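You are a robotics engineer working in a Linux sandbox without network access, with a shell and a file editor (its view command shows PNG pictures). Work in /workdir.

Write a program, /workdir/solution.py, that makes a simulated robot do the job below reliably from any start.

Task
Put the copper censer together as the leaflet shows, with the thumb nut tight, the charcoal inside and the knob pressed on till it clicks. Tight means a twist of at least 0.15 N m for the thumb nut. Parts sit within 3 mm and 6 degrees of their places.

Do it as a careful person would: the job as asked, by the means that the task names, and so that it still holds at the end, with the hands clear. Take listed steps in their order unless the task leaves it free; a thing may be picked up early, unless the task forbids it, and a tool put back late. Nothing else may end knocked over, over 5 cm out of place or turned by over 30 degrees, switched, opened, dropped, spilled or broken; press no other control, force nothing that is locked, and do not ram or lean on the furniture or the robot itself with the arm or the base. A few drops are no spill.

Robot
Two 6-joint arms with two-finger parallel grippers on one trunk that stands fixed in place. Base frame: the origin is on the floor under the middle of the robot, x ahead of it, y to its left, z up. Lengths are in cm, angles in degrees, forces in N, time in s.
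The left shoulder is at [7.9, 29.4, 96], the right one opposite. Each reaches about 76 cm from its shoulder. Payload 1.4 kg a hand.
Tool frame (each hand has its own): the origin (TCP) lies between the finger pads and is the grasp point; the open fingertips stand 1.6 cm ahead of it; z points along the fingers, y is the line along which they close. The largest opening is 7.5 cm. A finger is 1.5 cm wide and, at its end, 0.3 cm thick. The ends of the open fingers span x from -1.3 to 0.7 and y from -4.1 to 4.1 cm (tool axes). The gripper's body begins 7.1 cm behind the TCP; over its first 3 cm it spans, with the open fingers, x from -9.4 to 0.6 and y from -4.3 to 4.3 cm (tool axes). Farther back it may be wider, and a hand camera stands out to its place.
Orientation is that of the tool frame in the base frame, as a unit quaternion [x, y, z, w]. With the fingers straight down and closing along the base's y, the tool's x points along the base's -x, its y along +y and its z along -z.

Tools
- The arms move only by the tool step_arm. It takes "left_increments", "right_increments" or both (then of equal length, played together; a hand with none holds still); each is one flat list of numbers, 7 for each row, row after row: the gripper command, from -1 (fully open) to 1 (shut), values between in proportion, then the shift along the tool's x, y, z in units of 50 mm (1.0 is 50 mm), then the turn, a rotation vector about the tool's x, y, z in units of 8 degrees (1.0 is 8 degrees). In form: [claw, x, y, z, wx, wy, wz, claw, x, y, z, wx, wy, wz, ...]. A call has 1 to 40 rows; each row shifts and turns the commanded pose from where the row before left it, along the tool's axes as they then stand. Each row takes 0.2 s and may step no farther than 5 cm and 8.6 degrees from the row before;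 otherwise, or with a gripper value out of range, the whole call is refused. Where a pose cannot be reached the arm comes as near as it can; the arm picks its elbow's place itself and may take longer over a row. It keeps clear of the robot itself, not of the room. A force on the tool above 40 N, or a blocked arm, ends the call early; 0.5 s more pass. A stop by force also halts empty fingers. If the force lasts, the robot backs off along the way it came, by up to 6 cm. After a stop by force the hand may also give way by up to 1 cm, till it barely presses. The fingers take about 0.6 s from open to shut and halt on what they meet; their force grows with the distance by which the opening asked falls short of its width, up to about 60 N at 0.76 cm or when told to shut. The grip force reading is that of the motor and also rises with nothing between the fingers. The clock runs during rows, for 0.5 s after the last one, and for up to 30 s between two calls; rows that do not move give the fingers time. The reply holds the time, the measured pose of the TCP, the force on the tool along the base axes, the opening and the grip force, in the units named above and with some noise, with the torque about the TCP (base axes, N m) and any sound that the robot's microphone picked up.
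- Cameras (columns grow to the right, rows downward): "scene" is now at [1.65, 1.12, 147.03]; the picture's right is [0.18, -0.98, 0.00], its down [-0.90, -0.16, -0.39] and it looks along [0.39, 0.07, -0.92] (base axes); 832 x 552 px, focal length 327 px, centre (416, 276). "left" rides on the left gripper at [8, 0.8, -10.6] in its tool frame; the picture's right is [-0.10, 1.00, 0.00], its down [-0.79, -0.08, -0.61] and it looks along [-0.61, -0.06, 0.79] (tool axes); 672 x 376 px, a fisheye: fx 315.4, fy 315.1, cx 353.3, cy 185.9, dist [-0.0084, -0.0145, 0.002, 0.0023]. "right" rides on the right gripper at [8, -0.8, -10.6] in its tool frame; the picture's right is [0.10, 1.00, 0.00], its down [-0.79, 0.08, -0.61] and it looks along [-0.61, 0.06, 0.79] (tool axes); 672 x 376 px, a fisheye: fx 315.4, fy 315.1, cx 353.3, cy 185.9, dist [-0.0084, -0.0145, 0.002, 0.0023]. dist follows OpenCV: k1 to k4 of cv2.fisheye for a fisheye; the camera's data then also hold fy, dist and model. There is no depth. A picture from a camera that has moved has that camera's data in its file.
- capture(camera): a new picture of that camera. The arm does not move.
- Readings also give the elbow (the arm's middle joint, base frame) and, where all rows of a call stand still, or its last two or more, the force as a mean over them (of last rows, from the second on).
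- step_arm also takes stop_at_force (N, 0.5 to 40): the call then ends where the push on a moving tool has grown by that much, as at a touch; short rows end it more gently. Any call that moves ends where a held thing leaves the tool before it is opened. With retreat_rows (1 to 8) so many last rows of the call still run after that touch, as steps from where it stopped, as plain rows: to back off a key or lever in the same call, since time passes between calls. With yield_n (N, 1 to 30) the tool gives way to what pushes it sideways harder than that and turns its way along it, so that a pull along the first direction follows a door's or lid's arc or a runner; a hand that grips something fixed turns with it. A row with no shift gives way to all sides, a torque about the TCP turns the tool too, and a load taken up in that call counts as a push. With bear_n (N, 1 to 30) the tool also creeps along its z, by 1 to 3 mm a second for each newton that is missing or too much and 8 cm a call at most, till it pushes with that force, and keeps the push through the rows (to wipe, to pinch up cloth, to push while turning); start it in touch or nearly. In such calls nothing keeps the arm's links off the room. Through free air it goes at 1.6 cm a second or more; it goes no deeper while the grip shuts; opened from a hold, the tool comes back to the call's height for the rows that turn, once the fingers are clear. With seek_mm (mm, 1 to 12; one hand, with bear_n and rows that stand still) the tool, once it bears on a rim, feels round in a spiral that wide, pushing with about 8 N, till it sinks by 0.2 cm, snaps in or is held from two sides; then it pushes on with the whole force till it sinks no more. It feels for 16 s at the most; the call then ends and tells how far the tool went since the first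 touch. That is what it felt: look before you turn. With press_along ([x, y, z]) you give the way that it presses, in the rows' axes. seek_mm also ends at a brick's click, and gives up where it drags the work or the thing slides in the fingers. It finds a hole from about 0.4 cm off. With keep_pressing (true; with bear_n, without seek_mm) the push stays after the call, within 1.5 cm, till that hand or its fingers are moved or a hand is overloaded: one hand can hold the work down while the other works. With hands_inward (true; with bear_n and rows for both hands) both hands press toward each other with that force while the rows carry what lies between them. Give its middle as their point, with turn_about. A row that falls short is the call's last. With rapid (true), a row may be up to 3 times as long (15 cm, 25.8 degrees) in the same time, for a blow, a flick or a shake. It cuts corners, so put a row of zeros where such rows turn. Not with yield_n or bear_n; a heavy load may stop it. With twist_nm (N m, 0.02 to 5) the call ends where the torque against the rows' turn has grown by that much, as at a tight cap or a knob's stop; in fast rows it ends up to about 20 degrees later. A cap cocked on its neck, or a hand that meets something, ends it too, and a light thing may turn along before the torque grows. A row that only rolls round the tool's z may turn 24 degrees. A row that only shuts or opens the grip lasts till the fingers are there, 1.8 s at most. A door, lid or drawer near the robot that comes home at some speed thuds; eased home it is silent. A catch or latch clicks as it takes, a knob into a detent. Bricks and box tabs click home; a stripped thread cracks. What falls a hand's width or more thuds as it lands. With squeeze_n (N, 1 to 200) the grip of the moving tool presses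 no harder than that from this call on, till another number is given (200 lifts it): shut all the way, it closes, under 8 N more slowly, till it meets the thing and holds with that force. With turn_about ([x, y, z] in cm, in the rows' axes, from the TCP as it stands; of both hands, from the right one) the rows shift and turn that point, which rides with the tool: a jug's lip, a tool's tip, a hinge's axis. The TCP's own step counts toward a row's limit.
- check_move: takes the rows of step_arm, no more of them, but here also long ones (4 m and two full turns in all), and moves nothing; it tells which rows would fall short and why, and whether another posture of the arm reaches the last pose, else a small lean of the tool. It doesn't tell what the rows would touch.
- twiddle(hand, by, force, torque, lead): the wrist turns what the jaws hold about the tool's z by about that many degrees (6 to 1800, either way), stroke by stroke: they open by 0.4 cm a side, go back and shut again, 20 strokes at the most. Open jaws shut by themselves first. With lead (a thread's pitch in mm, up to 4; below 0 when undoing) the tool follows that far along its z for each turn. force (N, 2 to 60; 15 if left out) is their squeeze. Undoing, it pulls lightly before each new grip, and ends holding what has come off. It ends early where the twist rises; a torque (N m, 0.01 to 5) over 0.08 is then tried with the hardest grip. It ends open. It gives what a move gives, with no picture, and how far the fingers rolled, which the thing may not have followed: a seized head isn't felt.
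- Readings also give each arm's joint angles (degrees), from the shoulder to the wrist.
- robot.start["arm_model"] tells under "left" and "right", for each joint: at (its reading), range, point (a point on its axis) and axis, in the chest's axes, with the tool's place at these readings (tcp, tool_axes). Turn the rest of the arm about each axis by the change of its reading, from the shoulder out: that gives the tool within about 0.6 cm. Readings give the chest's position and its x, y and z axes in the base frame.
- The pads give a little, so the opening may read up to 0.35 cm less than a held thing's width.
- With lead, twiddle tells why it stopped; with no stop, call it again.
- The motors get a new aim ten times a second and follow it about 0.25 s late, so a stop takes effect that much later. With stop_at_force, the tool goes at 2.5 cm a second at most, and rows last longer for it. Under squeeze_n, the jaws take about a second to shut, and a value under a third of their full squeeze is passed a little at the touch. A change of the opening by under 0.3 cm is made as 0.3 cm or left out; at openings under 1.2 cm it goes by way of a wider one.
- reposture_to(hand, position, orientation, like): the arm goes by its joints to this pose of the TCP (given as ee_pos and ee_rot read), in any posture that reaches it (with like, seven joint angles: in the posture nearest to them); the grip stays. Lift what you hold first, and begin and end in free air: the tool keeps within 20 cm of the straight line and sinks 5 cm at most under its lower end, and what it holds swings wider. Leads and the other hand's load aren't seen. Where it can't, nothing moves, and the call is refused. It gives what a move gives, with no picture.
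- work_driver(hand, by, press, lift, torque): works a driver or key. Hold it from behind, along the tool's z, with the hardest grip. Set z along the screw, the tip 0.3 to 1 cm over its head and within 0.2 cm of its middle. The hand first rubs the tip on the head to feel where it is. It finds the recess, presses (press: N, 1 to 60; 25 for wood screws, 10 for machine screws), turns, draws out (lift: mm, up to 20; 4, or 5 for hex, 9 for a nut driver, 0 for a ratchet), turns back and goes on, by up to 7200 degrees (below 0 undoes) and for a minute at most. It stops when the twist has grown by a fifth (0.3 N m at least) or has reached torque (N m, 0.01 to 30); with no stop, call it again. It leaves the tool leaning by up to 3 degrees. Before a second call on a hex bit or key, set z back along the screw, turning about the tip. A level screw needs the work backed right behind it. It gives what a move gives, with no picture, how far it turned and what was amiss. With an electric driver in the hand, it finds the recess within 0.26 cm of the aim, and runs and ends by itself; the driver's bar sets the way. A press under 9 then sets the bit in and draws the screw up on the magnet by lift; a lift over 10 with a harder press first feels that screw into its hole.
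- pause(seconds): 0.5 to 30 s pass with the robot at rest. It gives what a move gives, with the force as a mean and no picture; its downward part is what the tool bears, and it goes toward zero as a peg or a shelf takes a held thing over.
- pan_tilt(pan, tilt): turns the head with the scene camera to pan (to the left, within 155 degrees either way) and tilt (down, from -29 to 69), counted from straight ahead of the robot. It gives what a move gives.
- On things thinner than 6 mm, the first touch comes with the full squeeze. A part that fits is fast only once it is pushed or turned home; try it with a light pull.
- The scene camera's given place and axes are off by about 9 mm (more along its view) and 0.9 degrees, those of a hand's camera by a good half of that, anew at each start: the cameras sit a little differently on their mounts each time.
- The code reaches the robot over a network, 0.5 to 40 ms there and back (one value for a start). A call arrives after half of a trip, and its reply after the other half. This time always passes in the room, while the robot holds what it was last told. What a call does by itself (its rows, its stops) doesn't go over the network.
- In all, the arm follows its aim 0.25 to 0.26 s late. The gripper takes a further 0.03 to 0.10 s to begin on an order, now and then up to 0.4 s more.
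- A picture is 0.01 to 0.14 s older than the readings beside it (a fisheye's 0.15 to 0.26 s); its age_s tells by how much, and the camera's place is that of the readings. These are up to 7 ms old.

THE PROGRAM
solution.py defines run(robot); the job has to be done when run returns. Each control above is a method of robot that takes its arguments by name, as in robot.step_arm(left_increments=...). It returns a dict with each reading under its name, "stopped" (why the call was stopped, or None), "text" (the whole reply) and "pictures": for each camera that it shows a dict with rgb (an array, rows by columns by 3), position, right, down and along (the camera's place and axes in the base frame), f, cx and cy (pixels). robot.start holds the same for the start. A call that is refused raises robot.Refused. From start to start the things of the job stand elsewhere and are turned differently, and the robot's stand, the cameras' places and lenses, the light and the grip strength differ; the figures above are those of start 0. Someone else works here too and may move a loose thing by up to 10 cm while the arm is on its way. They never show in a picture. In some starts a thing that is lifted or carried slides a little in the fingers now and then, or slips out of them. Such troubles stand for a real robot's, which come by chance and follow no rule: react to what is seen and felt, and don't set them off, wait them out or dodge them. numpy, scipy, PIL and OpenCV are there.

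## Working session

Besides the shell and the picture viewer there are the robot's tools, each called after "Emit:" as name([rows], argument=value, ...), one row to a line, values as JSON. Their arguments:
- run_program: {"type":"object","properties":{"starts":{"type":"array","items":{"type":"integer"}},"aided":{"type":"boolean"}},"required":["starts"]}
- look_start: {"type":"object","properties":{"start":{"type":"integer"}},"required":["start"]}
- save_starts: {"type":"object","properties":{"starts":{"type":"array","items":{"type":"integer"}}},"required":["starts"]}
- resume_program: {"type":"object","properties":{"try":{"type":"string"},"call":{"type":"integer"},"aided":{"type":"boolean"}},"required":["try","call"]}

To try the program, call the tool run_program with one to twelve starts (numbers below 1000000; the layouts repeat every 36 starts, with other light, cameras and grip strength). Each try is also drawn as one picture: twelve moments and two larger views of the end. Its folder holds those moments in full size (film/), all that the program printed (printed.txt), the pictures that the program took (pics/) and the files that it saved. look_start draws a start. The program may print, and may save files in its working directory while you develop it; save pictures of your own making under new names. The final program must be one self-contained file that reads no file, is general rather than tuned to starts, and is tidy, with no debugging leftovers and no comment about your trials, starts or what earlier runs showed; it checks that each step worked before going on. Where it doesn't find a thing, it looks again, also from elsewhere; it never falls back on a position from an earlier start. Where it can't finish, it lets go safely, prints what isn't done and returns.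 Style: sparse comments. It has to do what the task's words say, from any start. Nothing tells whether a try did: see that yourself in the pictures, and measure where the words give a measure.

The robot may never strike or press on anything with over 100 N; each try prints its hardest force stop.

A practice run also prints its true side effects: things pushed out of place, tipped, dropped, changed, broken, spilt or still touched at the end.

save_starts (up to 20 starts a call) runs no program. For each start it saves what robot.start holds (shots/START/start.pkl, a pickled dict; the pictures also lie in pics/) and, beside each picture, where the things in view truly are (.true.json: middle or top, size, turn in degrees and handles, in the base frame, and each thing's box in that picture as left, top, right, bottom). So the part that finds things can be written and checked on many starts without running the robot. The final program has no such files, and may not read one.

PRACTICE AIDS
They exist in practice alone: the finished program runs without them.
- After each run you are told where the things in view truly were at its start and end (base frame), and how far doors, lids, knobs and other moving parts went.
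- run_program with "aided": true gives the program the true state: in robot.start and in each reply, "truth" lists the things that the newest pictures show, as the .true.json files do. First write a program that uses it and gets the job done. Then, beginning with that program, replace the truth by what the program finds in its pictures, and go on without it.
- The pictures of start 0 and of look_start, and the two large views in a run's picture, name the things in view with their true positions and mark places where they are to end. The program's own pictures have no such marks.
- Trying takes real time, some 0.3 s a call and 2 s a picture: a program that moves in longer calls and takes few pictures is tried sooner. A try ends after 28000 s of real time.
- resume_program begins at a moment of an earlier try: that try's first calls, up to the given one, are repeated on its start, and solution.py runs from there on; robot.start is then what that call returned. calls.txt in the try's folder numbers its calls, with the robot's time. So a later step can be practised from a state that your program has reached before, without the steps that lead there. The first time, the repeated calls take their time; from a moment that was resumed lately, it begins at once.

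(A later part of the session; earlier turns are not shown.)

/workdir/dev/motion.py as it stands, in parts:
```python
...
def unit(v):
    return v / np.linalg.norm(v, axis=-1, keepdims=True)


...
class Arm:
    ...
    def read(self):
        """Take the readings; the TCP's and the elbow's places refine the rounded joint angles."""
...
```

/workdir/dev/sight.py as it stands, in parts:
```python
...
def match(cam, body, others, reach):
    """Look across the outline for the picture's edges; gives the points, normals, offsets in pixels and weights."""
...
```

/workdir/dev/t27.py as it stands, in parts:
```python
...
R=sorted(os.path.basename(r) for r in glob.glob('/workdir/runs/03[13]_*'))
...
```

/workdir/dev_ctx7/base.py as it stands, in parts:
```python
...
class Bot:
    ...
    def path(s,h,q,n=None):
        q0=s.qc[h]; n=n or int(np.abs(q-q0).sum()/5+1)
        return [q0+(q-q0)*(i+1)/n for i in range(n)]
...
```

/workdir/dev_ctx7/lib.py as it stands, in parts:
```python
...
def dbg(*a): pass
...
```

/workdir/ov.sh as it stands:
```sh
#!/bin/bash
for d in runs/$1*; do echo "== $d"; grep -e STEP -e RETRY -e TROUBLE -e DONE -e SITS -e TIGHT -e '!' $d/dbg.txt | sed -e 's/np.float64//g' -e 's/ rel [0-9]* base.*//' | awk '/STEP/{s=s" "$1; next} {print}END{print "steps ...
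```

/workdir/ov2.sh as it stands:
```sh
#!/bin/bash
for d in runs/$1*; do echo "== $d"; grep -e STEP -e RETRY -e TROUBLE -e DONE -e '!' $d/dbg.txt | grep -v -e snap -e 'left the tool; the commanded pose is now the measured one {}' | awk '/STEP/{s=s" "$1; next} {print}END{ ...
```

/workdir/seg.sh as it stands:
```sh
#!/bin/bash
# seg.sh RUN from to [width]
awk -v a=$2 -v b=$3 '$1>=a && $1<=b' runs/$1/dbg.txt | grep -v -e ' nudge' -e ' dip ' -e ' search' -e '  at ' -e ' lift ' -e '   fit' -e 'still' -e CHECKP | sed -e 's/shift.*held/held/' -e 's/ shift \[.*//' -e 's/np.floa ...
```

```bash
cd /workdir; ./ov2.sh 036 | uniq -c -f1 | cut -c1-150; awk '$1>=20 && $1<=60' runs/036_start165/dbg.txt | grep -v -e nudge -e ' dip' | cut -c1-220 | head -70
```

```text
      1 == runs/036_start159
      1 267 RETRY the fingers missed the thumb nut
      1 361 RETRY the fire pan is not where it was
      1 470 RETRY the fingers missed the lid
      1 480 RETRY the lid is not where it was
      1 608 DONE 66
      1 steps at 0 11 42 93 139 186 222 356 406 454 560
      1 == runs/036_start165
      1 22 RETRY the foot slipped out of the fingers
      1 23 RETRY stopped in row 1 (right hand): the held thing left the tool; the commanded pose is now the measured one
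      8 34 RETRY the foot is not where it was
      1 104 TROUBLE the foot is not where it was
      1 109 DONE 44
      1 steps at 0 11
      1 == runs/036_start168
      1 475 RETRY the right arm cannot reach [ 59.5 -22.7  79.9]
      1 560 DONE 61
      1 steps at 0 11 40 97 143 190 249 361 398 469 525
      1 == runs/036_start211
      1 559 ! MISSED lid
      1 559 RETRY the lid is not where it was
      1 704 DONE 79
      1 steps at 0 11 77 113 154 192 260 364 434 555 637
      1 == runs/036_start240
      1 45 ! MISSED lid
      1 45 RETRY the lid is not where it was
      1 203 RETRY the thumb nut is badly held
      1 705 DONE 87
      1 steps at 0 11 41 94 131 186 274 383 508 617 656
      1 == runs/036_start241
      1 456 DONE 62
      1 steps at 0 11 41 83 122 164 194 295 345 388 421
      1 == runs/036_start242
      1 522 DONE 65
      1 steps at 0 11 71 114 162 212 275 368 410 449 486
      1 == runs/036_start243
      1 488 DONE 53
      1 steps at 0 11 44 86 121 162 193 286 327 371 450
      1 == runs/036_start244
      1 538 DONE 69
      1 steps at 0 11 40 94 133 174 207 307 372 414 472
      1 == runs/036_start245
      1 220   ! step_arm stopped in row 9 (right hand): the held thing left the tool; the commanded pose is now the measured one {'heard':
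      1 220 RETRY the thumb nut slipped out of the fingers
      1 221   ! step_arm None {'heard': 'thud, thud'}
      9 252 RETRY cannot find the thumb nut
      1 512 TROUBLE cannot find the thumb nut
      1 517 DONE 125
      1 steps at 0 11 41 113 166 205
      1 == runs/036_start246
      1 563 DONE 78
      1 steps at 0 11 74 109 199 239 269 373 422 486 524
      1 == runs/036_start247
      1 691 DONE 76
      1 steps at 0 11 76 113 148 220 287 420 487 563 626
20    search foot 1.0 [0. 0. 0.] 2.5
20    search stem 0.96 [0.05 0.03 0.09] 1.5
20    search dish 0.97 [0.11 0.07 0.12] 1.4
20    search bowl 0.92 [ 0. -0.  0.] 1.4
20    search nut 1.0 [ 0.  0. -0.] 1.4
20    search lid 0.98 [ 0.  0. -0.] 1.4
20    search knob None [0. 0. 0.] 1.5
20    fit [ 0.   -0.02  0.  ] [ 0.04 -0.1   0.1 ] foot:0.95 stem:0.97 dish:0.85 bowl:0.76 nut:0.98 lid:0.93
20 LOOK right p [ 48.33 -11.72  80.3 ] shift [ 0.77 -0.57 -0.49] twist [ 4.37  1.93 -1.87] foot[0.55 0.41] stem[0.54 0.57] dish[0.52 0.53] bowl[0.53 0.52] nut[0.51 0.43] lid[0.55 0.34] 
20    miss [0.02 0.08 0.13]
20    miss [0.02 0.08 0.13]
21    width 0.55 moved [ 0.02 -0.04  0.05]
22 RETRY the foot slipped out of the fingers
23   ! step_arm stopped in row 1 (right hand): the held thing left the tool; the commanded pose is now the measured one {}
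23 RETRY stopped in row 1 (right hand): the held thing left the tool; the commanded pose is now the measured one
27 travel right [ 20. -50. 100.] z 86.10556378455003 margin 5.4 20
28    at [-0.05  0.34 -0.18] [0.39 1.31 1.93] sag [-0.8  -0.17 -0.29  0.16 -0.21  0.77]
30    still stem 0.9823108315467834
30    still dish 0.8895077109336853
30    still bowl 1.0
30    still nut 0.9112628698348999
30    still pan 1.0
30    still disc 1.0
30    still lid 0.9441057443618774
30    still knob 0.983555793762207
30 found foot 0.74 [ 44.53 -11.24  79.94] 0 [-3.57  1.16]
30 site [39.29 -6.44 74.  ]
30 PICK foot (15, 0, np.float64(25.954694193205764), np.float64(35.270230495376424), array([39.29, -6.44, 74.  ]), 0) right
30 travel right [ 44.3  -11.35  94.5 ] z 94.50039061595923 margin 2.8 27
31    at [-0.02 -0.61 -1.28] [-0.48  1.69 -2.59] sag [-0.19 -0.98 -1.    0.47 -0.21 -0.45]
34    search foot 0.39 [ 0.98 -2.04 -1.31] 2.6
34    search stem 0.92 [-0.06  0.21  0.26] 1.8
34    search dish 0.93 [ 0. -0. -0.] 1.7
34    search bowl 1.0 [0.17 0.1  0.2 ] 1.7
34    search nut 0.97 [ 0.  0. -0.] 1.6
34    search pan None [0. 0. 0.] 1.6
34    search lid 0.97 [-0.01  0.24 -0.11] 1.7
34    fit [0.03 0.03 0.08] [-0.07  0.28 -0.12] foot:0.23 stem:1.00 dish:1.00 bowl:0.95 nut:1.00 lid:0.94
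34    fit [ 0.02 -0.04  0.07] [-0.04  0.23 -0.1 ] stem:1.00 dish:1.00 bowl:0.95 nut:1.00 lid:0.95
34 LOOK right p [ 44.35 -11.96  93.33] shift [ 0.79 -0.61 -0.42] twist [ 4.6   1.89 -1.76] stem[0.48 0.67] dish[0.47 0.62] bowl[0.5  0.52] nut[0.52 0.41] lid[0.53 0.37] 
34 RETRY the foot is not where it was
38 travel right [ 20. -50. 100.] z 93.39721713660882 margin 0.1 21
39    at [-0.04  0.06  0.66] [-1.47  0.61  1.27] sag [-0.87 -0.43 -0.4  -0.04 -0.84 -0.  ]
41    still foot 0.701238214969635
41    still stem 0.9765305519104004
41    still dish 0.9228376150131226
41    still bowl 1.0
41    still nut 0.9196552038192749
41    still pan 1.0
41    still disc 1.0
41    still lid 0.9449496865272522
41    still knob 0.9844347834587097
41 found foot 0.74 [ 44.53 -11.24  79.94] 0 [-3.57  1.16]
41 site [39.29 -6.44 74.  ]
41 PICK foot (15, 0, np.float64(25.954694193205764), np.float64(35.270230495376424), array([39.29, -6.44, 74.  ]), 0) right
41 travel right [ 44.3  -11.35  94.5 ] z 94.50039061595923 margin 2.8 27
42    at [ 0.08 -0.07 -0.96] [ 1.01  1.15 -1.75] sag [-0.38 -0.97 -1.14  0.82 -0.84 -0.96]
44    search foot 0.41 [ 0.96 -2.05 -1.3 ] 2.6
44    search stem 0.89 [0.04 0.15 0.21] 1.5
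44    search dish 0.95 [ 0. -0. -0.] 1.4
44    search bowl 1.0 [0.17 0.1  0.2 ] 1.4
44    search nut 0.99 [-0.08 -0.15  0.01] 1.4
44    search pan None [0. 0. 0.] 1.4
44    search lid 0.95 [ 0.  0. -0.] 1.4
44    fit [-0.    0.05 -0.02] [ 0.03  0.   -0.02] foot:0.21 stem:1.00 dish:0.98 bowl:0.94 nut:1.00 lid:0.91
44    fit [-0.01  0.01 -0.03] [ 0.04 -0.05 -0.  ] stem:1.00 dish:0.96 bowl:0.93 nut:1.00 lid:0.91
44 LOOK right p [ 44.38 -11.39  93.51] shift [ 0.78 -0.6  -0.45] twist [ 4.53  1.88 -1.75] stem[0.49 0.67] dish[0.47 0.61] bowl[0.52 0.51] nut[0.54 0.38] lid[0.56 0.35] 
44 RETRY the foot is not where it was
48 travel right [ 20. -50. 100.] z 93.54771672462937 margin 0.4 21
49    at [-0.31  0.07  0.67] [-1.49  0.91  1.99] sag [-0.8  -0.27 -0.62  0.13 -0.84  0.26]
```

```bash
cd /workdir; for d in runs/036*; do echo "== ${d: -3}"; grep -e 'SITS pan' -e 'SITS disc' $d/dbg.txt | sed -e 's/np.float64//g' -e 's/ rel [0-9]* base.*//' -e 's/array//' -e 's/TRUE [a-z]* //' -e 's/  */ /g'| cut -c1-110 | paste -sd'|' ; done; ./seg.sh 036_start245 212 222 200
```

```text
== 159
406 SITS pan (([-0.02, -0.04, 0.02]), 0.0) off [0. 0.] z 0.01 tilt 0|454 SITS disc (([-0.01, -0.14, 0. ]), 0.0) off [ 0. -0.1] z -0.06 tilt 0
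== 165

== 168
398 SITS pan (([ 0.02, -0.02, -0.01]), 0.0) off [0.1 0. ] z 0.01 tilt 0|465 SITS disc (([0.14, 0.14, 0. ]), 0.0) off [0.2 0. ] z -0.06 tilt 0|469 SITS disc (([-0.33, 0.08, 0. ]), 0.0) off [-0.1 0. ] z -0.06 tilt 0
== 211
434 SITS pan (([ 0.13, -0.05, -0.02]), 0.0) off [ 0.1 -0.1] z 0.01 tilt 0|514 SITS disc (([-0.02, 0.2 , 0. ]), 0.0) off [0. 0.2] z -0.06 tilt 0|517 SITS disc (([0.1, 0.1, 0. ]), 0.0) off [0. 0.2] z -0.06 tilt 0|555 SITS disc (([ 0.05, -0.02, 0. ]), 0.0) off [0. 0.] z -0.06 tilt 0
== 240
431 SITS pan (([-0.26, -0.23, 0.02]), 0.0) off [0.1 0.1] z 0.01 tilt 0|434 SITS pan (([-0.36, -0.21, -0.02]), 0.0) off [0.1 0.1] z 0.01 tilt 0|474 SITS pan (([-0.36, -0.18, 0. ]), 0.0) off [-0.2 -0.1] z 0.01 tilt 0|477 SITS pan (([-0.33, -0.17, -0.01]), 0.0) off [-0.2 -0.1] z 0.01 tilt 0|508 SITS pan (([ 0.12, 0.08, -0.02]), 0.0) off [0. 0.1] z 0.01 tilt 0|582 SITS disc (([ 0. , -0.2, 0. ]), 0.0) off [-0.1 -0.1] z -0.06 tilt 0|585 SITS disc (([-0.04, -0.2 , 0. ]), 0.0) off [-0.1 -0.1] z -0.06 tilt 0|614 SITS disc (([ 0.2 , -0.05, 0. ]), 0.0) off [0.1 0.1] z -0.06 tilt 0|617 SITS disc (([ 0.08, -0.05, 0. ]), 0.0) off [0.1 0.1] z -0.06 tilt 0
== 241
345 SITS pan (([-0.02, 0.01, -0.01]), 0.0) off [-0.1 0. ] z 0.01 tilt 0|385 SITS disc (([-0.16, -0.11, 0. ]), 0.0) off [-0.2 -0.1] z -0.06 tilt 0|388 SITS disc (([0.04, 0.03, 0. ]), 0.0) off [-0.2 -0.1] z -0.06 tilt 0
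== 242
410 SITS pan (([ 0.05, 0.14, -0. ]), 0.0) off [0. 0.1] z 0.01 tilt 0|449 SITS disc (([0.04, 0.14, 0. ]), 0.0) off [0. 0.1] z -0.06 tilt 0
== 243
327 SITS pan (([ 0.02, 0.1 , -0.02]), 0.0) off [-0.1 0. ] z 0.01 tilt 0|371 SITS disc (([-0.07, 0.1 , 0. ]), 0.0) off [-0.1 0. ] z -0.06 tilt 0
== 244
372 SITS pan (([ 0.12, -0.07, -0.01]), 0.0) off [0.1 0. ] z 0.01 tilt 0|414 SITS disc (([-0.02, -0.05, 0. ]), 0.0) off [0. 0.] z -0.06 tilt 0
== 245

== 246
422 SITS pan (([-0.05, 0.02, 0. ]), 0.0) off [0. 0.1] z 0.01 tilt 0|482 SITS disc None off [-0.1 0. ] z -0.06 tilt 0|486 SITS disc (([-0.17, -0.02, 0. ]), 0.0) off [-0.1 -0.2] z -0.06 tilt 0
== 247
487 SITS pan (([ 0.01, -0.1 , -0. ]), 0.0) off [ 0. -0.2] z 0.01 tilt 0|563 SITS disc (([ 0.01, -0.14, 0. ]), 0.0) off [ 0. -0.2] z -0.06 tilt 0
212 LOOK right p [ 39.41 -27.1   77.78]
215 LOOK right p [ 39.38 -27.25  76.11]
215    miss [0.08 0.05 0.02]
215    miss [0.08 0.05 0.02]
216    width 2.55 moved [0.12 0.05 0.  ]
219    hold 1.0 1.02 [-0.01  0.04  0.03] [ 0.32 -0.16 -0.06]
219 LOOK right p [ 39.17 -27.14  78.04] held nut at [ 39.22 -27.1   75.92] up [0.13 0.05] tilt 0.1/0 err [-0.48 -0.6  -0.09] rel-foot est [ -4.74 -23.51] err [-0.24 -0.21]
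219 travel right [43.94 -3.66 89.75] z 90.03983114030021 margin 0.4 28
220   ! step_arm stopped in row 9 (right hand): the held thing left the tool
220 RETRY the thumb nut slipped out of the fingers
221   ! step_arm None {'heard': 'thud, thud'}
```

```bash
cd /workdir; ./seg.sh 036_start159 252 270 170; echo; ./seg.sh 036_start159 356 368 170; echo;  ./seg.sh 036_start159 454 492 170; echo; ./seg.sh 036_start168 469 476 170; echo; ./seg.sh 036_start240 186 206 170
```

```text
255    stroke 0 203 pad [-0.11 -0.03  1.13] twist 0.07 lag -1.28 
260 LOOK left p [39.72  1.08 85.6 ]
267 RETRY the fingers missed the thumb nut

356 TIGHT TRUE nut off [0. 0.] z 0.06 tilt 0 rel 111 base yaw 35
356 STEP stand the fire pan in the bowl 36
356 PICK pan (15, 0, (1.60296121722001), (43.07916908390216), array([39.64,  1.45, 82.45]), 0) right
356 travel left [ 20.  50. 100.] z 91.19062961533453 margin 1.4 26
358 travel right [ 39.14 -29.09  82.54] z 82.53592582628906 margin 3.2 20
361 LOOK right p [ 38.9  -30.    82.54]
361 RETRY the fire pan is not where it was
365 travel right [ 20. -50. 100.] z 82.52083802459337 margin 1.2 14
368 found pan 1.0 [ 46.92 -30.35  74.  ] 0 [ 0.42 -0.75]
368 travel right [ 46.92 -30.35  82.27] z 82.27 margin 2.9 23

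454 LOOK right p [40.39  1.21 89.45]
454    share 0.7916666666666666 [ 0.2   0.06 -0.  ]
454    mark [-0.01 -0.14  0.  ] 0.8859653
454    SITS disc (array([-0.01, -0.14,  0.  ]), 0.0) TRUE disc off [ 0.  -0.1] z -0.06 tilt 0 rel 62 base yaw -46
454 STEP put the lid on 55
454 PICK lid (28, 0, (-1.38830047915057), (42.475457275624855), array([40.37,  1.45, 85.07]), 0) right
454 travel right [ 63.45 -31.41  85.65] z 91.65294759285892 margin 0.9 31
457 LOOK right p [ 63.6  -31.88  86.54]
460 LOOK right p [ 63.96 -31.22  82.93]
463 LOOK right p [ 63.3  -30.83  79.86]
463    miss [-0.73 -0.17  0.08]
469    miss [-0.34  0.02 -0.46]
470    width 0.0 moved [-0.33 -0.01 -0.43]
470 RETRY the fingers missed the lid
474 travel right [ 20. -50. 100.] z 85.87613180194367 margin 1.4 23
477 PICK lid (31, 0, (-0.6364829432401474), (-1.010762524207691), array([ 54.67, -30.88,  74.  ]), 0) right
477 travel right [ 63.98 -30.66  85.63] z 85.62716730070211 margin 2.9 30
480 LOOK right p [ 64.56 -30.18  86.36]
480 RETRY the lid is not where it was
484 travel right [ 20. -50. 100.] z 86.10450386201549 margin 1.6 19
487 found lid 0.97 [ 67.   -30.77  74.  ] 0 [-0.1  -0.17]
487 PICK lid (39, 0, (-0.7036924718939391), (-1.010762524207691), array([ 54.67, -30.88,  74.  ]), 0) right
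487 travel right [ 66.37 -30.76  85.55] z 85.54714596145696 margin 2.9 31
491 LOOK right p [ 66.17 -30.57  85.12]

469 LOOK right p [41.89 -0.08 88.2 ]
469    share 0.9166666666666666 [-0.41 -0.05 -0.  ]
469    mark [-0.32  0.08  0.  ] 0.84696025
469    SITS disc (array([-0.33,  0.08,  0.  ]), 0.0) TRUE disc off [-0.1  0. ] z -0.06 tilt 0 rel 48 base yaw 24
469 STEP put the lid on 53
469 PICK lid (19, 0, (7.913888806351367), (39.90823164741628), array([45.11,  2.71, 85.07]), 0) right
469 travel right [ 59.01 -22.62  85.72] z 91.71551857559932 margin 1.5 25
472 LOOK right p [ 59.47 -22.72  86.72]
475 LOOK right p [ 59.28 -22.89  83.22]
475 RETRY the right arm cannot reach [ 59.5 -22.7  79.9]

186 LOOK left p [48.33  6.49 88.49]
186    share 0.7615062761506276 [ 0.02 -0.03 -0.01]
186    SITS bowl (array([ 0.02, -0.03, -0.01]), (0.47105169279039955)) TRUE bowl off [0. 0.] z 0.05 tilt 0 rel 166 base yaw 80
186 STEP start the thumb nut 43
186 PICK nut (38, 0, (-52.78463751715897), (-8.707146459692037), array([54.8 , 22.52, 74.  ]), 0) left
186 travel left [60.75  1.44 80.47] z 90.46801075360672 margin 0.6 22
190 LOOK left p [60.59  1.23 80.2 ]
193 LOOK left p [60.49  1.35 77.92]
197 LOOK left p [60.6   1.27 75.83]
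197    miss [-0.01 -0.18 -0.05]
199    miss [-0.02  0.02  0.05]
200    width 2.54 moved [0.   0.02 0.07]
203    hold 0.11 0.11 [0.03 0.01 0.02] [-0.1  -0.1   0.08]
203    hold again 0.73 [-0.81 -0.01  1.01] [-2.21 -0.07  1.79]
203 LOOK left p [61.19  1.3  79.25] held nut at [62.38 -0.22 77.01] up [ 0.38 -2.05] tilt 2.1/2 err [ 1.68 -0.25 -0.2 ] rel-foot est [17.21 -2.95] err [ 0.91 -0.57]
203 RETRY the thumb nut is badly held
205 travel left [ 20.  50. 100.] z 79.33225899894403 margin 0.6 25
```

```bash
cd /workdir; awk '$1>=452 && $1<=469' runs/036_start168/dbg.txt | grep -v -e search -e ' fit ' | sed 's/shift.*twist/tw/' | cut -c1-200; python3 dev/t3.py 036_start168 461 469 right | cut -c1-200; echo; awk '$1>=260 && $1<=267' runs/036_start159/dbg.txt | grep -v -e search | sed 's/shift.*twist/tw/' | cut -c1-200;  python3 dev/t3.py 036_start159 256 267 left | cut -c1-200; python3 dev/t3.py 036_start159 460 471 right | cut -c1-200; cat dev/t3.py dev/looks.py
```

```text
452       nudge [-0.39  0.33] -> [-0.15  0.  ] stiff [0.82 0.9 ]
453       nudge [-0.15  0.  ] -> [0.16 0.04] stiff [0.86 0.9 ]
454       nudge [0.16 0.  ] -> [0.3  0.06] stiff [0.96 0.9 ]
455       dip -0.2280253171620501 aim-q 1.6034126290590223 sag 0.5942919335463814 play 1.498005224523925
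457 LOOK right p [45.04  2.34 87.74] tw [-4.47 -2.33 -3.06] foot[ 0.13 -0.54] stem[ 0.13 -0.54] dish[ 0.13 -0.54] bowl[ 0.13 -0.54] nut[ 0.13 -0.54] pan[ 0.08 -0.59] knob[-0.03 -0.61] held disc at [45
457    SET [0. 0.] -> [ 0.02 -0.02] gap 0.25 -0.2 TRUE disc off [0.2 0. ] z -0.06 tilt 0 rel 48 base yaw 24
460       dip -0.4760584891590156 aim-q -1.538836344659309 sag 0.6381857158600336 play 1.4978685310781057
461       dip -0.3866638466462575 aim-q -2.0299115194773307 sag 0.6381857158600336 play 1.496995616063184
462       dip -0.2678680986912525 aim-q -2.5665829628539854 sag 0.6381857158600336 play 1.4984732731077772
465 LOOK right p [45.01  2.35 88.91] tw [-4.41 -2.09 -3.06] foot[ 0.22 -0.42] stem[ 0.22 -0.42] dish[ 0.22 -0.42] bowl[ 0.22 -0.42] nut[ 0.22 -0.42] pan[ 0.17 -0.47] knob[ 0.02 -0.54] 
465    share 0.8333333333333334 [0.12 0.14 0.  ]
465    mark [0.14 0.14 0.  ] 0.724961
465    SITS disc (array([0.14, 0.14, 0.  ]), 0.0) TRUE disc off [0.2 0. ] z -0.06 tilt 0 rel 48 base yaw 24
469 LOOK right p [41.89 -0.08 88.2 ] tw [-4.03 -2.19 -2.82] foot[-0.09 -0.49] stem[-0.09 -0.49] dish[-0.09 -0.49] bowl[-0.09 -0.49] nut[-0.09 -0.49] pan[ 0.05 -0.44] knob[-0.21 -0.53] 
469    share 0.9166666666666666 [-0.41 -0.05 -0.  ]
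469    mark [-0.32  0.08  0.  ] 0.84696025
469    SITS disc (array([-0.33,  0.08,  0.  ]), 0.0) TRUE disc off [-0.1  0. ] z -0.06 tilt 0 rel 48 base yaw 24
469 STEP put the lid on 53
469 PICK lid (19, 0, np.float64(7.913888806351367), np.float64(39.90823164741628), array([45.11,  2.71, 85.07]), 0) right
469 travel right [ 59.01 -22.62  85.72] z 91.71551857559932 margin 1.5 25
461 2 [39.6 57.1 42.  66.8 92.4  2.7] [-0.2 -2.  -0.9  0.4 -0.1  0.2] [-0.2  0.6 -0.9  0.4 -0.1] z 88.06 w 3.96
462 2 [39.6 57.1 41.8 66.8 92.3  2.7] [-0.2 -2.6 -0.7  0.3 -0.   0.2] [-0.2  0.6 -0.9  0.4 -0.1] z 88.18 w 3.96
463 4 [39.6 58.3 37.8 70.3 92.4  2.7] [-0.2  1.9 -3.3  2.1 -0.2  0.2] [-0.2  0.5 -1.5  0.7 -0.1] z 88.93 w 3.96
464 p [39.6 58.3 37.8 70.4 92.4  2.7] [-0.2  1.9 -3.3  2.  -0.2  0.2] [-0.2  0.5 -1.5  0.7 -0.1] z 88.93 w 3.96
466 6 [39.5 36.6 78.8 43.5 91.8  2.7] [-0.2 -1.9 -0.5 -1.3 -0.7  0.2] [-0.2 -0.  -1.8  0.3 -0. ] z 88.12 w 3.96
467 p [39.5 36.6 79.4 43.3 91.8  2.7] [-0.1 -1.9 -1.1 -1.  -0.7  0.2] [-0.2 -0.  -1.8  0.3 -0. ] z 87.88 w 3.96
468 p [39.5 36.6 79.4 43.3 91.8  2.7] [-0.1 -1.9 -1.1 -1.  -0.7  0.2] [-0.2 -0.  -1.8  0.3 -0. ] z 87.9 w 3.96

260    fit [-0.    0.   -0.03] [0.02 0.06 0.01] nut:0.81
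260 LOOK left p [39.72  1.08 85.6 ] tw [ 3.42  0.34 -0.15] foot[-0.3  -1.37] stem[-0.3  -1.27] dish[-0.3  -1.37] bowl[-0.3  -1.37] nut[-0.3  -1.37] 
261       dip 0.34791337638358755 aim-q 1.75114564315367 sag -0.7052700508267189 play 1.948267507866297
262       dip -0.43243113475257644 aim-q 1.3775678365535526 sag -0.7052700508267189 play 1.9374328686829543
263       dip 0.9286877516182983 aim-q -1.4291983015532566 sag -0.7052700508267189 play 1.9528151384528534
264       dip 0.21987473581938843 aim-q 1.5938248437347369 sag -0.7052700508267189 play 1.9446889899199167
265       dip -0.2657147764829375 aim-q 1.449667934531604 sag -0.7052700508267189 play 1.9390368780947946
266       dip 1.1001887934669554 aim-q -1.235620022696331 sag -0.7052700508267189 play 1.9548930494193824
267 RETRY the fingers missed the thumb nut
256 3 [  41.1   38.4   80.8   59.4   79.7 -100.8] [-0.1 -0.6  0.2 -0.5  0.1 -0.3] [-0.2 -0.7  0.1 -0.5  0.1] z 84.94 w 2.54
257 3 [  41.1   38.4   80.8   59.4   79.7 -100.8] [-0.2 -0.6  0.2 -0.5  0.1 -0.3] [-0.2 -0.7  0.1 -0.5  0.1] z 84.95 w 4.06
258 37 [ 38.1  37.1  81.6  58.4  99.4 101.2] [-0.8 -1.5  0.5  0.6 -0.7  0.4] [-0.2 -0.7  0.1 -0.3  0.1] z 85.62 w 4.06
259 p [ 38.1  37.1  81.7  58.4  99.4 101.3] [-0.8 -1.4  0.5  0.5 -0.7  0.2] [-0.2 -0.7  0.1 -0.3  0.1] z 85.63 w 4.06
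261 5 [ 38.3  37.6  81.7  58.1  99.4 101.3] [-0.4  1.8  0.  -0.   0.1 -0.3] [-0.2 -0.7  0.1 -0.3  0.1] z 85.18 w 4.06
262 2 [ 38.3  38.6  81.8  58.2  99.4 101.3] [-0.5  1.4  0.  -0.1  0.1 -0.4] [-0.2 -0.7  0.1 -0.3  0.1] z 84.4 w 4.06
263 4 [ 38.3  36.8  81.7  58.3  99.5 101.3] [-0.3 -1.4  0.2 -0.4 -0.  -0.3] [-0.2 -0.7  0.1 -0.3  0.1] z 85.76 w 4.06
264 5 [ 38.4  37.7  81.8  58.2  99.5 101.3] [-0.3  1.6  0.  -0.2  0.1 -0.4] [-0.2 -0.7  0.1 -0.3  0.1] z 85.05 w 4.06
265 2 [ 38.3  38.4  81.8  58.1  99.4 101.2] [-0.2  1.4 -0.  -0.1  0.2 -0.3] [-0.2 -0.7  0.1 -0.3  0.1] z 84.56 w 4.06
266 3 [ 38.3  36.6  81.7  58.3  99.5 101.3] [-0.2 -1.2  0.3 -0.4  0.  -0.5] [-0.2 -0.7  0.1 -0.3  0.1] z 85.93 w 4.06
267 5 [ 38.3  36.6  81.7  59.1  99.3 101.2] [-0.2 -1.2  0.3 -1.3  0.2 -0.4] [-0.2 -0.7  0.1 -0.3  0.1] z 85.93 w 0.0
461 8 [-1.  72.7 32.3 51.4 89.4  6.4] [ 0.6  3.8 -5.   2.4  0.1  0.8] [ 0.   0.5 -1.9  0.9 -0.1] z 79.98 w 4.0
462 p [-1.  72.8 32.3 51.4 89.4  6.4] [ 0.6  3.8 -5.   2.4  0.1  0.8] [ 0.   0.5 -1.9  0.9 -0.1] z 79.97 w 4.0
464 4 [-0.7 76.8 25.5 54.4 89.5  6.3] [ 0.4  1.9 -1.8  0.5 -0.2  0.1] [-0.  -0.1 -1.1  0.2 -0.1] z 79.3 w 4.0
465 4 [-0.8 75.2 25.4 54.  89.4  6.3] [ 0.1 -1.4 -1.   0.5 -0.   0.1] [-0.  -0.1 -1.1  0.2 -0.1] z 80.93 w 4.0
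466 5 [-0.9 78.  23.8 55.1 89.4  6.3] [ 0.1  0.6  0.5 -0.9 -0.1  0.1] [-0.  -0.1 -1.1  0.2 -0.1] z 78.89 w 4.0
467 5 [-0.8 75.8 24.6 53.7 89.5  6.3] [-0.1 -1.1 -1.9  1.5 -0.2  0.1] [-0.  -0.1 -1.1  0.2 -0.1] z 80.86 w 4.0
468 8 [-0.8 75.8 25.6 54.2 89.5  6.3] [-0.1 -0.2 -2.1  1.3 -0.1  0.1] [-0.  -0.1 -1.8  0.3 -0.1] z 80.18 w 4.0
469 3 [-0.8 76.  27.  53.5 89.5  6.3] [-0.   2.5 -3.2  1.  -0.1  0. ] [-0.  -0.1 -1.8  0.3 -0.1] z 79.32 w 4.0
470 6 [-0.8 74.8 29.4 52.  89.6  6.3] [-0.   3.7 -5.6  2.5 -0.2  0.1] [-0.  -0.1 -1.8  0.3 -0.1] z 79.35 w 0.0
471 3 [-0.8 74.8 29.4 51.9 89.6  6.3] [-0.   3.7 -5.6  2.5 -0.2  0.1] [-0.  -0.1 -1.8  0.3 -0.1] z 79.36 w 0.0
exec(open('/workdir/dev/lib.py').read())
log=pickle.load(open(f'/workdir/runs/{sys.argv[1]}/log.pkl','rb'))
for i in range(int(sys.argv[2])-1,int(sys.argv[3])):
    l=log[i]; a=l['arms'][sys.argv[4]]; b=log[i+1]['arms'][sys.argv[4]]
    if l['control']!='capture': print(l['n'],len(list(l['args'].values())[0])//7 if l['control']=='step_arm' else 'p',a['q'].round(1),(b['aim']-a['q']).round(1),b['sag'][:5].round(1),'z',a['p'][2].round(2),'w',a['w'])
import sys,glob
from PIL import Image, ImageDraw
run=sys.argv[1]; ns=sys.argv[2].split(','); crop=tuple(int(v) for v in sys.argv[3].split(',')) if len(sys.argv)>3 else None
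cols=int(sys.argv[4]) if len(sys.argv)>4 else 2; sc=float(sys.argv[5]) if len(sys.argv)>5 else 1
ims=[]
for n in ns:
    im=Image.open(f'/workdir/runs/{run}/look{int(n):03d}.jpg')
    if crop: im=im.crop(crop)
    if sc!=1: im=im.resize((int(im.width*sc),int(im.height*sc)),Image.LANCZOS)
    ImageDraw.Draw(im).text((3,3),n,fill=(255,255,0)); ims.append(im)
w,h=ims[0].size; W=Image.new('RGB',(w*min(cols,len(ims)),h*((len(ims)+cols-1)//cols)))
for k,i in enumerate(ims): W.paste(i,((k%cols)*w,(k//cols)*h))
W.save('/workdir/pics/m1.png')
```

```bash
cd /workdir; cat > dev/t29.py <<'E'
exec(open('/workdir/dev/lib.py').read())
import re
rows={}
for run in sorted(os.path.basename(r) for pat in sys.argv[1:] for r in glob.glob(f'/workdir/runs/{pat}_*')):
    log=pickle.load(open(f'/workdir/runs/{run}/log.pkl','rb')); last=None
    for ln in open(f'/workdir/runs/{run}/dbg.txt'):
        m=re.match(r'(\d+) +SITS (pan|disc|lid) \(array\(\[(.*?)\]',ln)
        if not m: continue
        n=int(m[1]); l=log[n-1]; T={t['name'].split()[-1]:t for t in l['reply'].get('truth',[])}
        if m[2] not in T or 'foot' not in T: continue
        est=np.array([float(v) for v in m[3].split(',')])[:2]
        base=np.mean([T[k]['centre'][:2] for k in ('foot','bowl','stem','dish','nut') if k in T],0)
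        tr=T[m[2]]['centre'][:2]-base; R=l['look']['Rt']; a=unit(np.array([R[1,1],-R[0,1]])); W=np.array([a,[-a[1],a[0]]])
        second=last is not None and n-last<8; last=n
        rows.setdefault((m[2],second),[]).append((run[-3:],n,*(W@(est-tr)),*(W@tr),np.degrees(np.arcsin(R[:2,2]@a))))
for k,v in sorted(rows.items()):
    A=np.array([x[2:] for x in v]); print(k,len(v),'err mean',A[:,:2].mean(0),'sd',A[:,:2].std(0),'true mean',A[:,2:4].mean(0),'sd',A[:,2:4].std(0))
    print('   big:',[(x[0],x[1],round(float(x[2]),2),round(float(x[3]),2),round(x[6])) for x in v if np.hypot(x[2],x[3])>.15])
E
python3 dev/t29.py 033 036; python3 dev/looks.py 036_start240 203,431 350,150,1050,650 2
```

```text
('disc', False) 24 err mean [0.04 0.01] sd [0.05 0.07] true mean [-0.03  0.  ] sd [0.12 0.09]
   big: [('168', 465, 0.04, 0.15, 18), ('246', 486, 0.15, 0.16, 27)]
('disc', True) 9 err mean [0.08 0.05] sd [0.09 0.1 ] true mean [-0.04  0.05] sd [0.15 0.1 ]
   big: [('166', 393, 0.14, 0.11, 28), ('172', 493, 0.11, 0.11, 29), ('172', 542, 0.12, 0.16, 28), ('168', 469, -0.13, 0.21, 25), ('241', 388, 0.21, -0.06, 27)]
('lid', False) 19 err mean [-0.05  0.01] sd [0.07 0.06] true mean [ 0.05 -0.01] sd [0.07 0.06]
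   big: [('243', 450, -0.14, -0.08, 13)]
('pan', False) 22 err mean [0.   0.01] sd [0.12 0.04] true mean [0.01 0.  ] sd [0.1  0.06]
   big: [('240', 431, -0.45, 0.02, 28), ('240', 474, -0.14, 0.09, 21), ('243', 327, 0.14, 0.08, 16)]
('pan', True) 3 err mean [-0.2   0.07] sd [0.23 0.03] true mean [0.03 0.  ] sd [0.21 0.03]
   big: [('240', 434, -0.51, 0.1, 27)]
```

View /workdir/pics/m1.png

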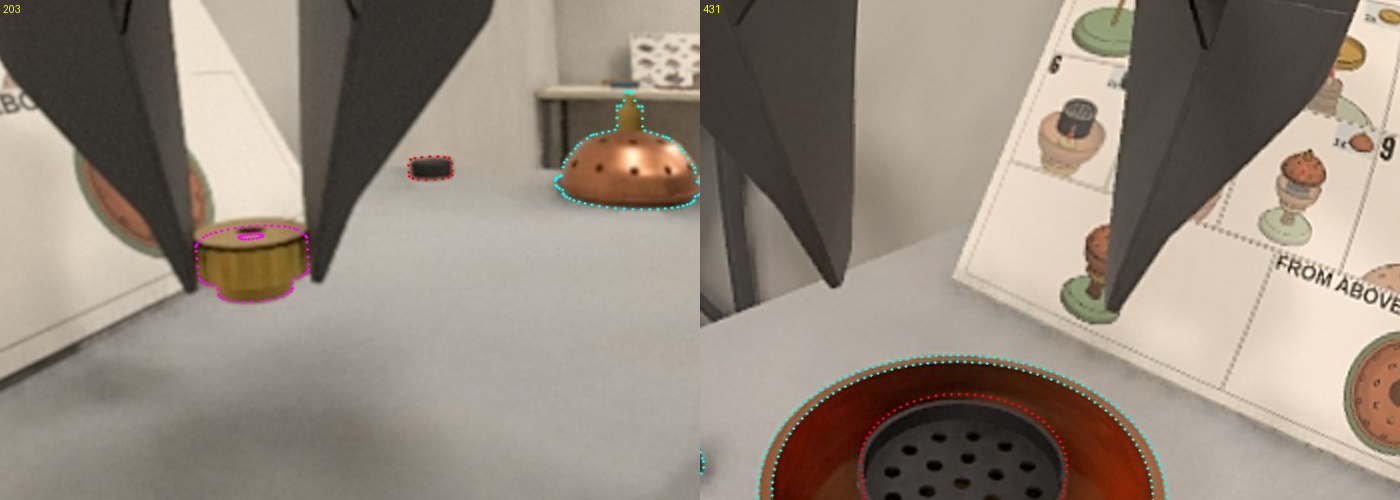

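```bash
cd /workdir; python3 - <<'E'
import pickle,numpy as np
log=pickle.load(open('runs/036_start240/log.pkl','rb'))
for l in log[405:480]:
    if 'look' in l:
        T={t['name'].split()[-1]:t for t in l['reply'].get('truth',[])}
        print(l['n'],[(k,T[k]['centre'],T[k]['tilt'],T[k]['yaw']) for k in ('bowl','pan') if k in T], l['look']['p'].round(2))
E
./seg.sh 036_start240 400 440 230 | grep -v share
```

```text
407 [('bowl', [46.4, 3.0, 83.2], 0, 1.0), ('pan', [46.4, 3.2, 85.2], 0, -26.0)] [47.36  3.23 87.21]
415 [('bowl', [46.4, 3.0, 83.2], 0, 1.0), ('pan', [46.5, 3.2, 84.2], 1, -26.0)] [47.45  3.27 86.11]
420 [('bowl', [46.4, 3.0, 83.2], 0, 1.0), ('pan', [46.2, 3.0, 84.2], 1, -26.0)] [47.32  3.14 86.12]
423 [('bowl', [46.4, 3.0, 83.2], 0, 1.0), ('pan', [46.4, 3.1, 84.5], 1, -26.0)] [47.5   3.26 86.39]
431 [('bowl', [46.4, 3.0, 83.2], 0, 1.0), ('pan', [46.5, 3.1, 84.1], 0, -26.0)] [48.47  4.06 91.2 ]
434 [('bowl', [46.4, 3.0, 83.2], 0, 1.0), ('pan', [46.5, 3.1, 84.1], 0, -26.0)] [46.19  2.13 91.05]
437 [('bowl', [46.4, 3.0, 83.2], 0, 1.0), ('pan', [46.5, 3.1, 84.1], 0, -26.0)] [46.99  3.   90.5 ]
440 [('bowl', [46.4, 3.0, 83.2], 0, 1.0), ('pan', [46.5, 3.1, 84.1], 0, -26.0)] [47.12  3.03 87.68]
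443 [('bowl', [46.4, 3.0, 83.2], 0, 1.0), ('pan', [46.5, 3.1, 84.1], 0, -26.0)] [47.64  3.53 87.55]
454 [('bowl', [46.4, 3.0, 83.2], 0, 1.0), ('pan', [46.3, 3.0, 85.4], 1, -26.0)] [47.15  3.06 86.85]
458 [('bowl', [46.4, 3.0, 83.2], 0, 1.0), ('pan', [46.0, 2.9, 84.2], 2, -25.0)] [46.67  2.77 85.66]
461 [('bowl', [46.4, 3.0, 83.2], 0, 1.0), ('pan', [46.1, 2.9, 86.0], 0, -25.0)] [46.84  2.85 87.39]
468 [('bowl', [46.4, 3.0, 83.2], 0, 1.0), ('pan', [46.2, 3.0, 84.5], 0, -25.0)] [46.98  2.92 85.89]
474 [('bowl', [46.4, 3.0, 83.2], 0, 1.0), ('pan', [46.2, 2.9, 84.1], 0, -25.0)] [46.77  2.77 88.18]
477 [('bowl', [46.4, 3.0, 83.2], 0, 1.0), ('pan', [46.2, 2.9, 84.1], 0, -25.0)] [44.44  0.74 88.98]
480 [('bowl', [46.4, 3.0, 83.2], 0, 1.0), ('pan', [46.2, 2.9, 84.1], 0, -25.0)] [47.23  3.25 90.99]
401    hold 0.35 0.89 [-0.09  0.04 -0.01] [ 0.29 -0.01 -0.1 ]
401 LOOK right p [ 44.62 -25.02  79.58] held pan at [ 44.94 -25.01  75.96] up [-0.06 -0.11] tilt 0.1/0 err [ 1.14  0.49 -0.  ] rel-foot est [ -1.32 -29.09] err [ 1.28 -0.5 ]
401 travel right [46.03  3.86 91.25] z 91.58431755323446 margin 0.1 27
404    hold 0.95 0.96 [ 0.02 -0.02 -0.05] [-0.28  0.43  0.09]
404 LOOK right p [45.53  4.51 91.44] held pan at [45.98  4.93 87.86] up [-3.42 -3.34] tilt 4.8/5 err [ 0.98  0.24 -0.01] rel-foot est [-1.48  1.58] err [-0.08 -0.02]
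407 LOOK right p [47.36  3.23 87.21] held pan at [47.61  3.44 83.59] up [-0.43  0.11] tilt 0.4/0 err [1.2  0.25 0.03] rel-foot est [-0.1   0.07] err [-0.11 -0.03]
407    over [-0.1   0.07 -0.36]
415 LOOK right p [47.45  3.27 86.11] held pan at [47.63  3.43 82.49] up [0.68 0.9 ] tilt 1.1/1 err [ 1.15  0.25 -0.08] rel-foot est [0.09 0.12] err [0.01 0.05]
415    SET [0. 0.] -> [0.11 0.15] gap 0.25 -0.21 TRUE pan off [0.1 0.2] z 0.11 tilt 1 rel 333 base yaw 1
420 LOOK right p [47.32  3.14 86.12] held pan at [47.46  3.26 82.49] up [1.42 1.47] tilt 2.0/1 err [ 1.3   0.3  -0.08] rel-foot est [-0.2  -0.15] err [ 0.04 -0.  ]
420    SET [-0.04 -0.06] -> [-0.16 -0.1 ] gap 0.25 -0.21 TRUE pan off [-0.2  0. ] z 0.11 tilt 1 rel 333 base yaw 1
423 LOOK right p [47.5   3.26 86.39] held pan at [47.68  3.41 82.77] up [0.78 1.2 ] tilt 1.4/1 err [ 1.3   0.34 -0.1 ] rel-foot est [-0.12 -0.04] err [-0.1  -0.01]
423    SET [ 0.02 -0.02] -> [-0.1  -0.01] gap 0.25 0.07 TRUE pan off [0.  0.1] z 0.41 tilt 1 rel 333 base yaw 1
431 LOOK right p [48.47  4.06 91.2 ]
431    mark [-0.05 -0.05  0.  ] 0.99997944
431    SITS pan (array([-0.26, -0.23,  0.02]), 0.0) TRUE pan off [0.1 0.1] z 0.01 tilt 0 rel 333 base yaw 1
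434 LOOK right p [46.19  2.13 91.05]
434    mark [0.04 0.08 0.  ] 0.9999226
434    SITS pan (array([-0.36, -0.21, -0.02]), 0.0) TRUE pan off [0.1 0.1] z 0.01 tilt 0 rel 333 base yaw 1
434 PICK pan (19, 0, (39.47362132374024), (39.47362132374024), array([46.39,  3.25, 82.45]), 0) right
434 travel right [47.23  3.02 90.97] z 90.96867980380216 margin 2.8 5
437 LOOK right p [46.99  3.   90.5 ]
440 LOOK right p [47.12  3.03 87.68]
```

```bash
cd /workdir; python3 dev/looks.py 036_start240 431,434,440,443 200,330,1000,752 2 1.2; grep -e '^43[147] LOOK' -e '^44[03] LOOK' -e '^43[147] .*fit' -e '^44[03] .*fit'  runs/036_start240/dbg.txt | cut -c1-300
```

```text
431    fit [0.06 0.06 0.51] [ 0.78  0.31 -0.04] nut:1.00 knob:1.00
431 LOOK right p [48.47  4.06 91.2 ] shift [0.67 1.09 0.31] twist [-4.52 -3.18 -4.83] foot[1.1  0.06] stem[1.1  0.06] dish[1.1  0.16] bowl[1.1  0.16] nut[1.1  0.06] knob[0.51 0.  ] 
434    fit [0.02 0.01 0.05] [-0.4  -0.11 -0.1 ] nut:0.77 knob:1.00
434 LOOK right p [46.19  2.13 91.05] shift [0.69 1.1  0.36] twist [-4.35 -2.78 -4.88] foot[1.   0.05] stem[1.   0.05] dish[1.   0.15] bowl[1.   0.15] nut[1.   0.05] knob[ 0.37 -0.06] 
437    fit [-0.02 -0.01 -0.09] [ 0.01  0.14 -0.21] pan:0.75 knob:1.00
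437 LOOK right p [46.99  3.   90.5 ] shift [0.67 1.09 0.27] twist [-4.24 -2.8  -4.66] foot[1.  0.1] stem[1.  0.1] dish[1.  0.2] bowl[1.  0.2] nut[1.  0.1] pan[0.99 0.18] knob[ 0.4  -0.01] 
440    fit [-0.04 -0.05 -0.17] [ 0.16  0.09 -0.05] pan:0.62 knob:1.00
440 LOOK right p [47.12  3.03 87.68] shift [0.63 1.04 0.1 ] twist [-4.26 -2.96 -4.56] foot[1.14 0.27] stem[1.14 0.27] dish[1.14 0.37] bowl[1.14 0.37] nut[1.14 0.27] pan[1.13 0.35] knob[0.53 0.26] 
443    fit [-0.01  0.05  0.02] [-0.24 -0.06 -0.41] pan:0.71 knob:1.00
443 LOOK right p [47.64  3.53 87.55] shift [0.62 1.08 0.13] twist [-4.13 -2.63 -4.23] foot[0.98 0.08] stem[0.98 0.08] dish[0.98 0.18] bowl[0.98 0.18] nut[0.98 0.08] pan[0.96 0.15] knob[ 0.51 -0.02] 
```

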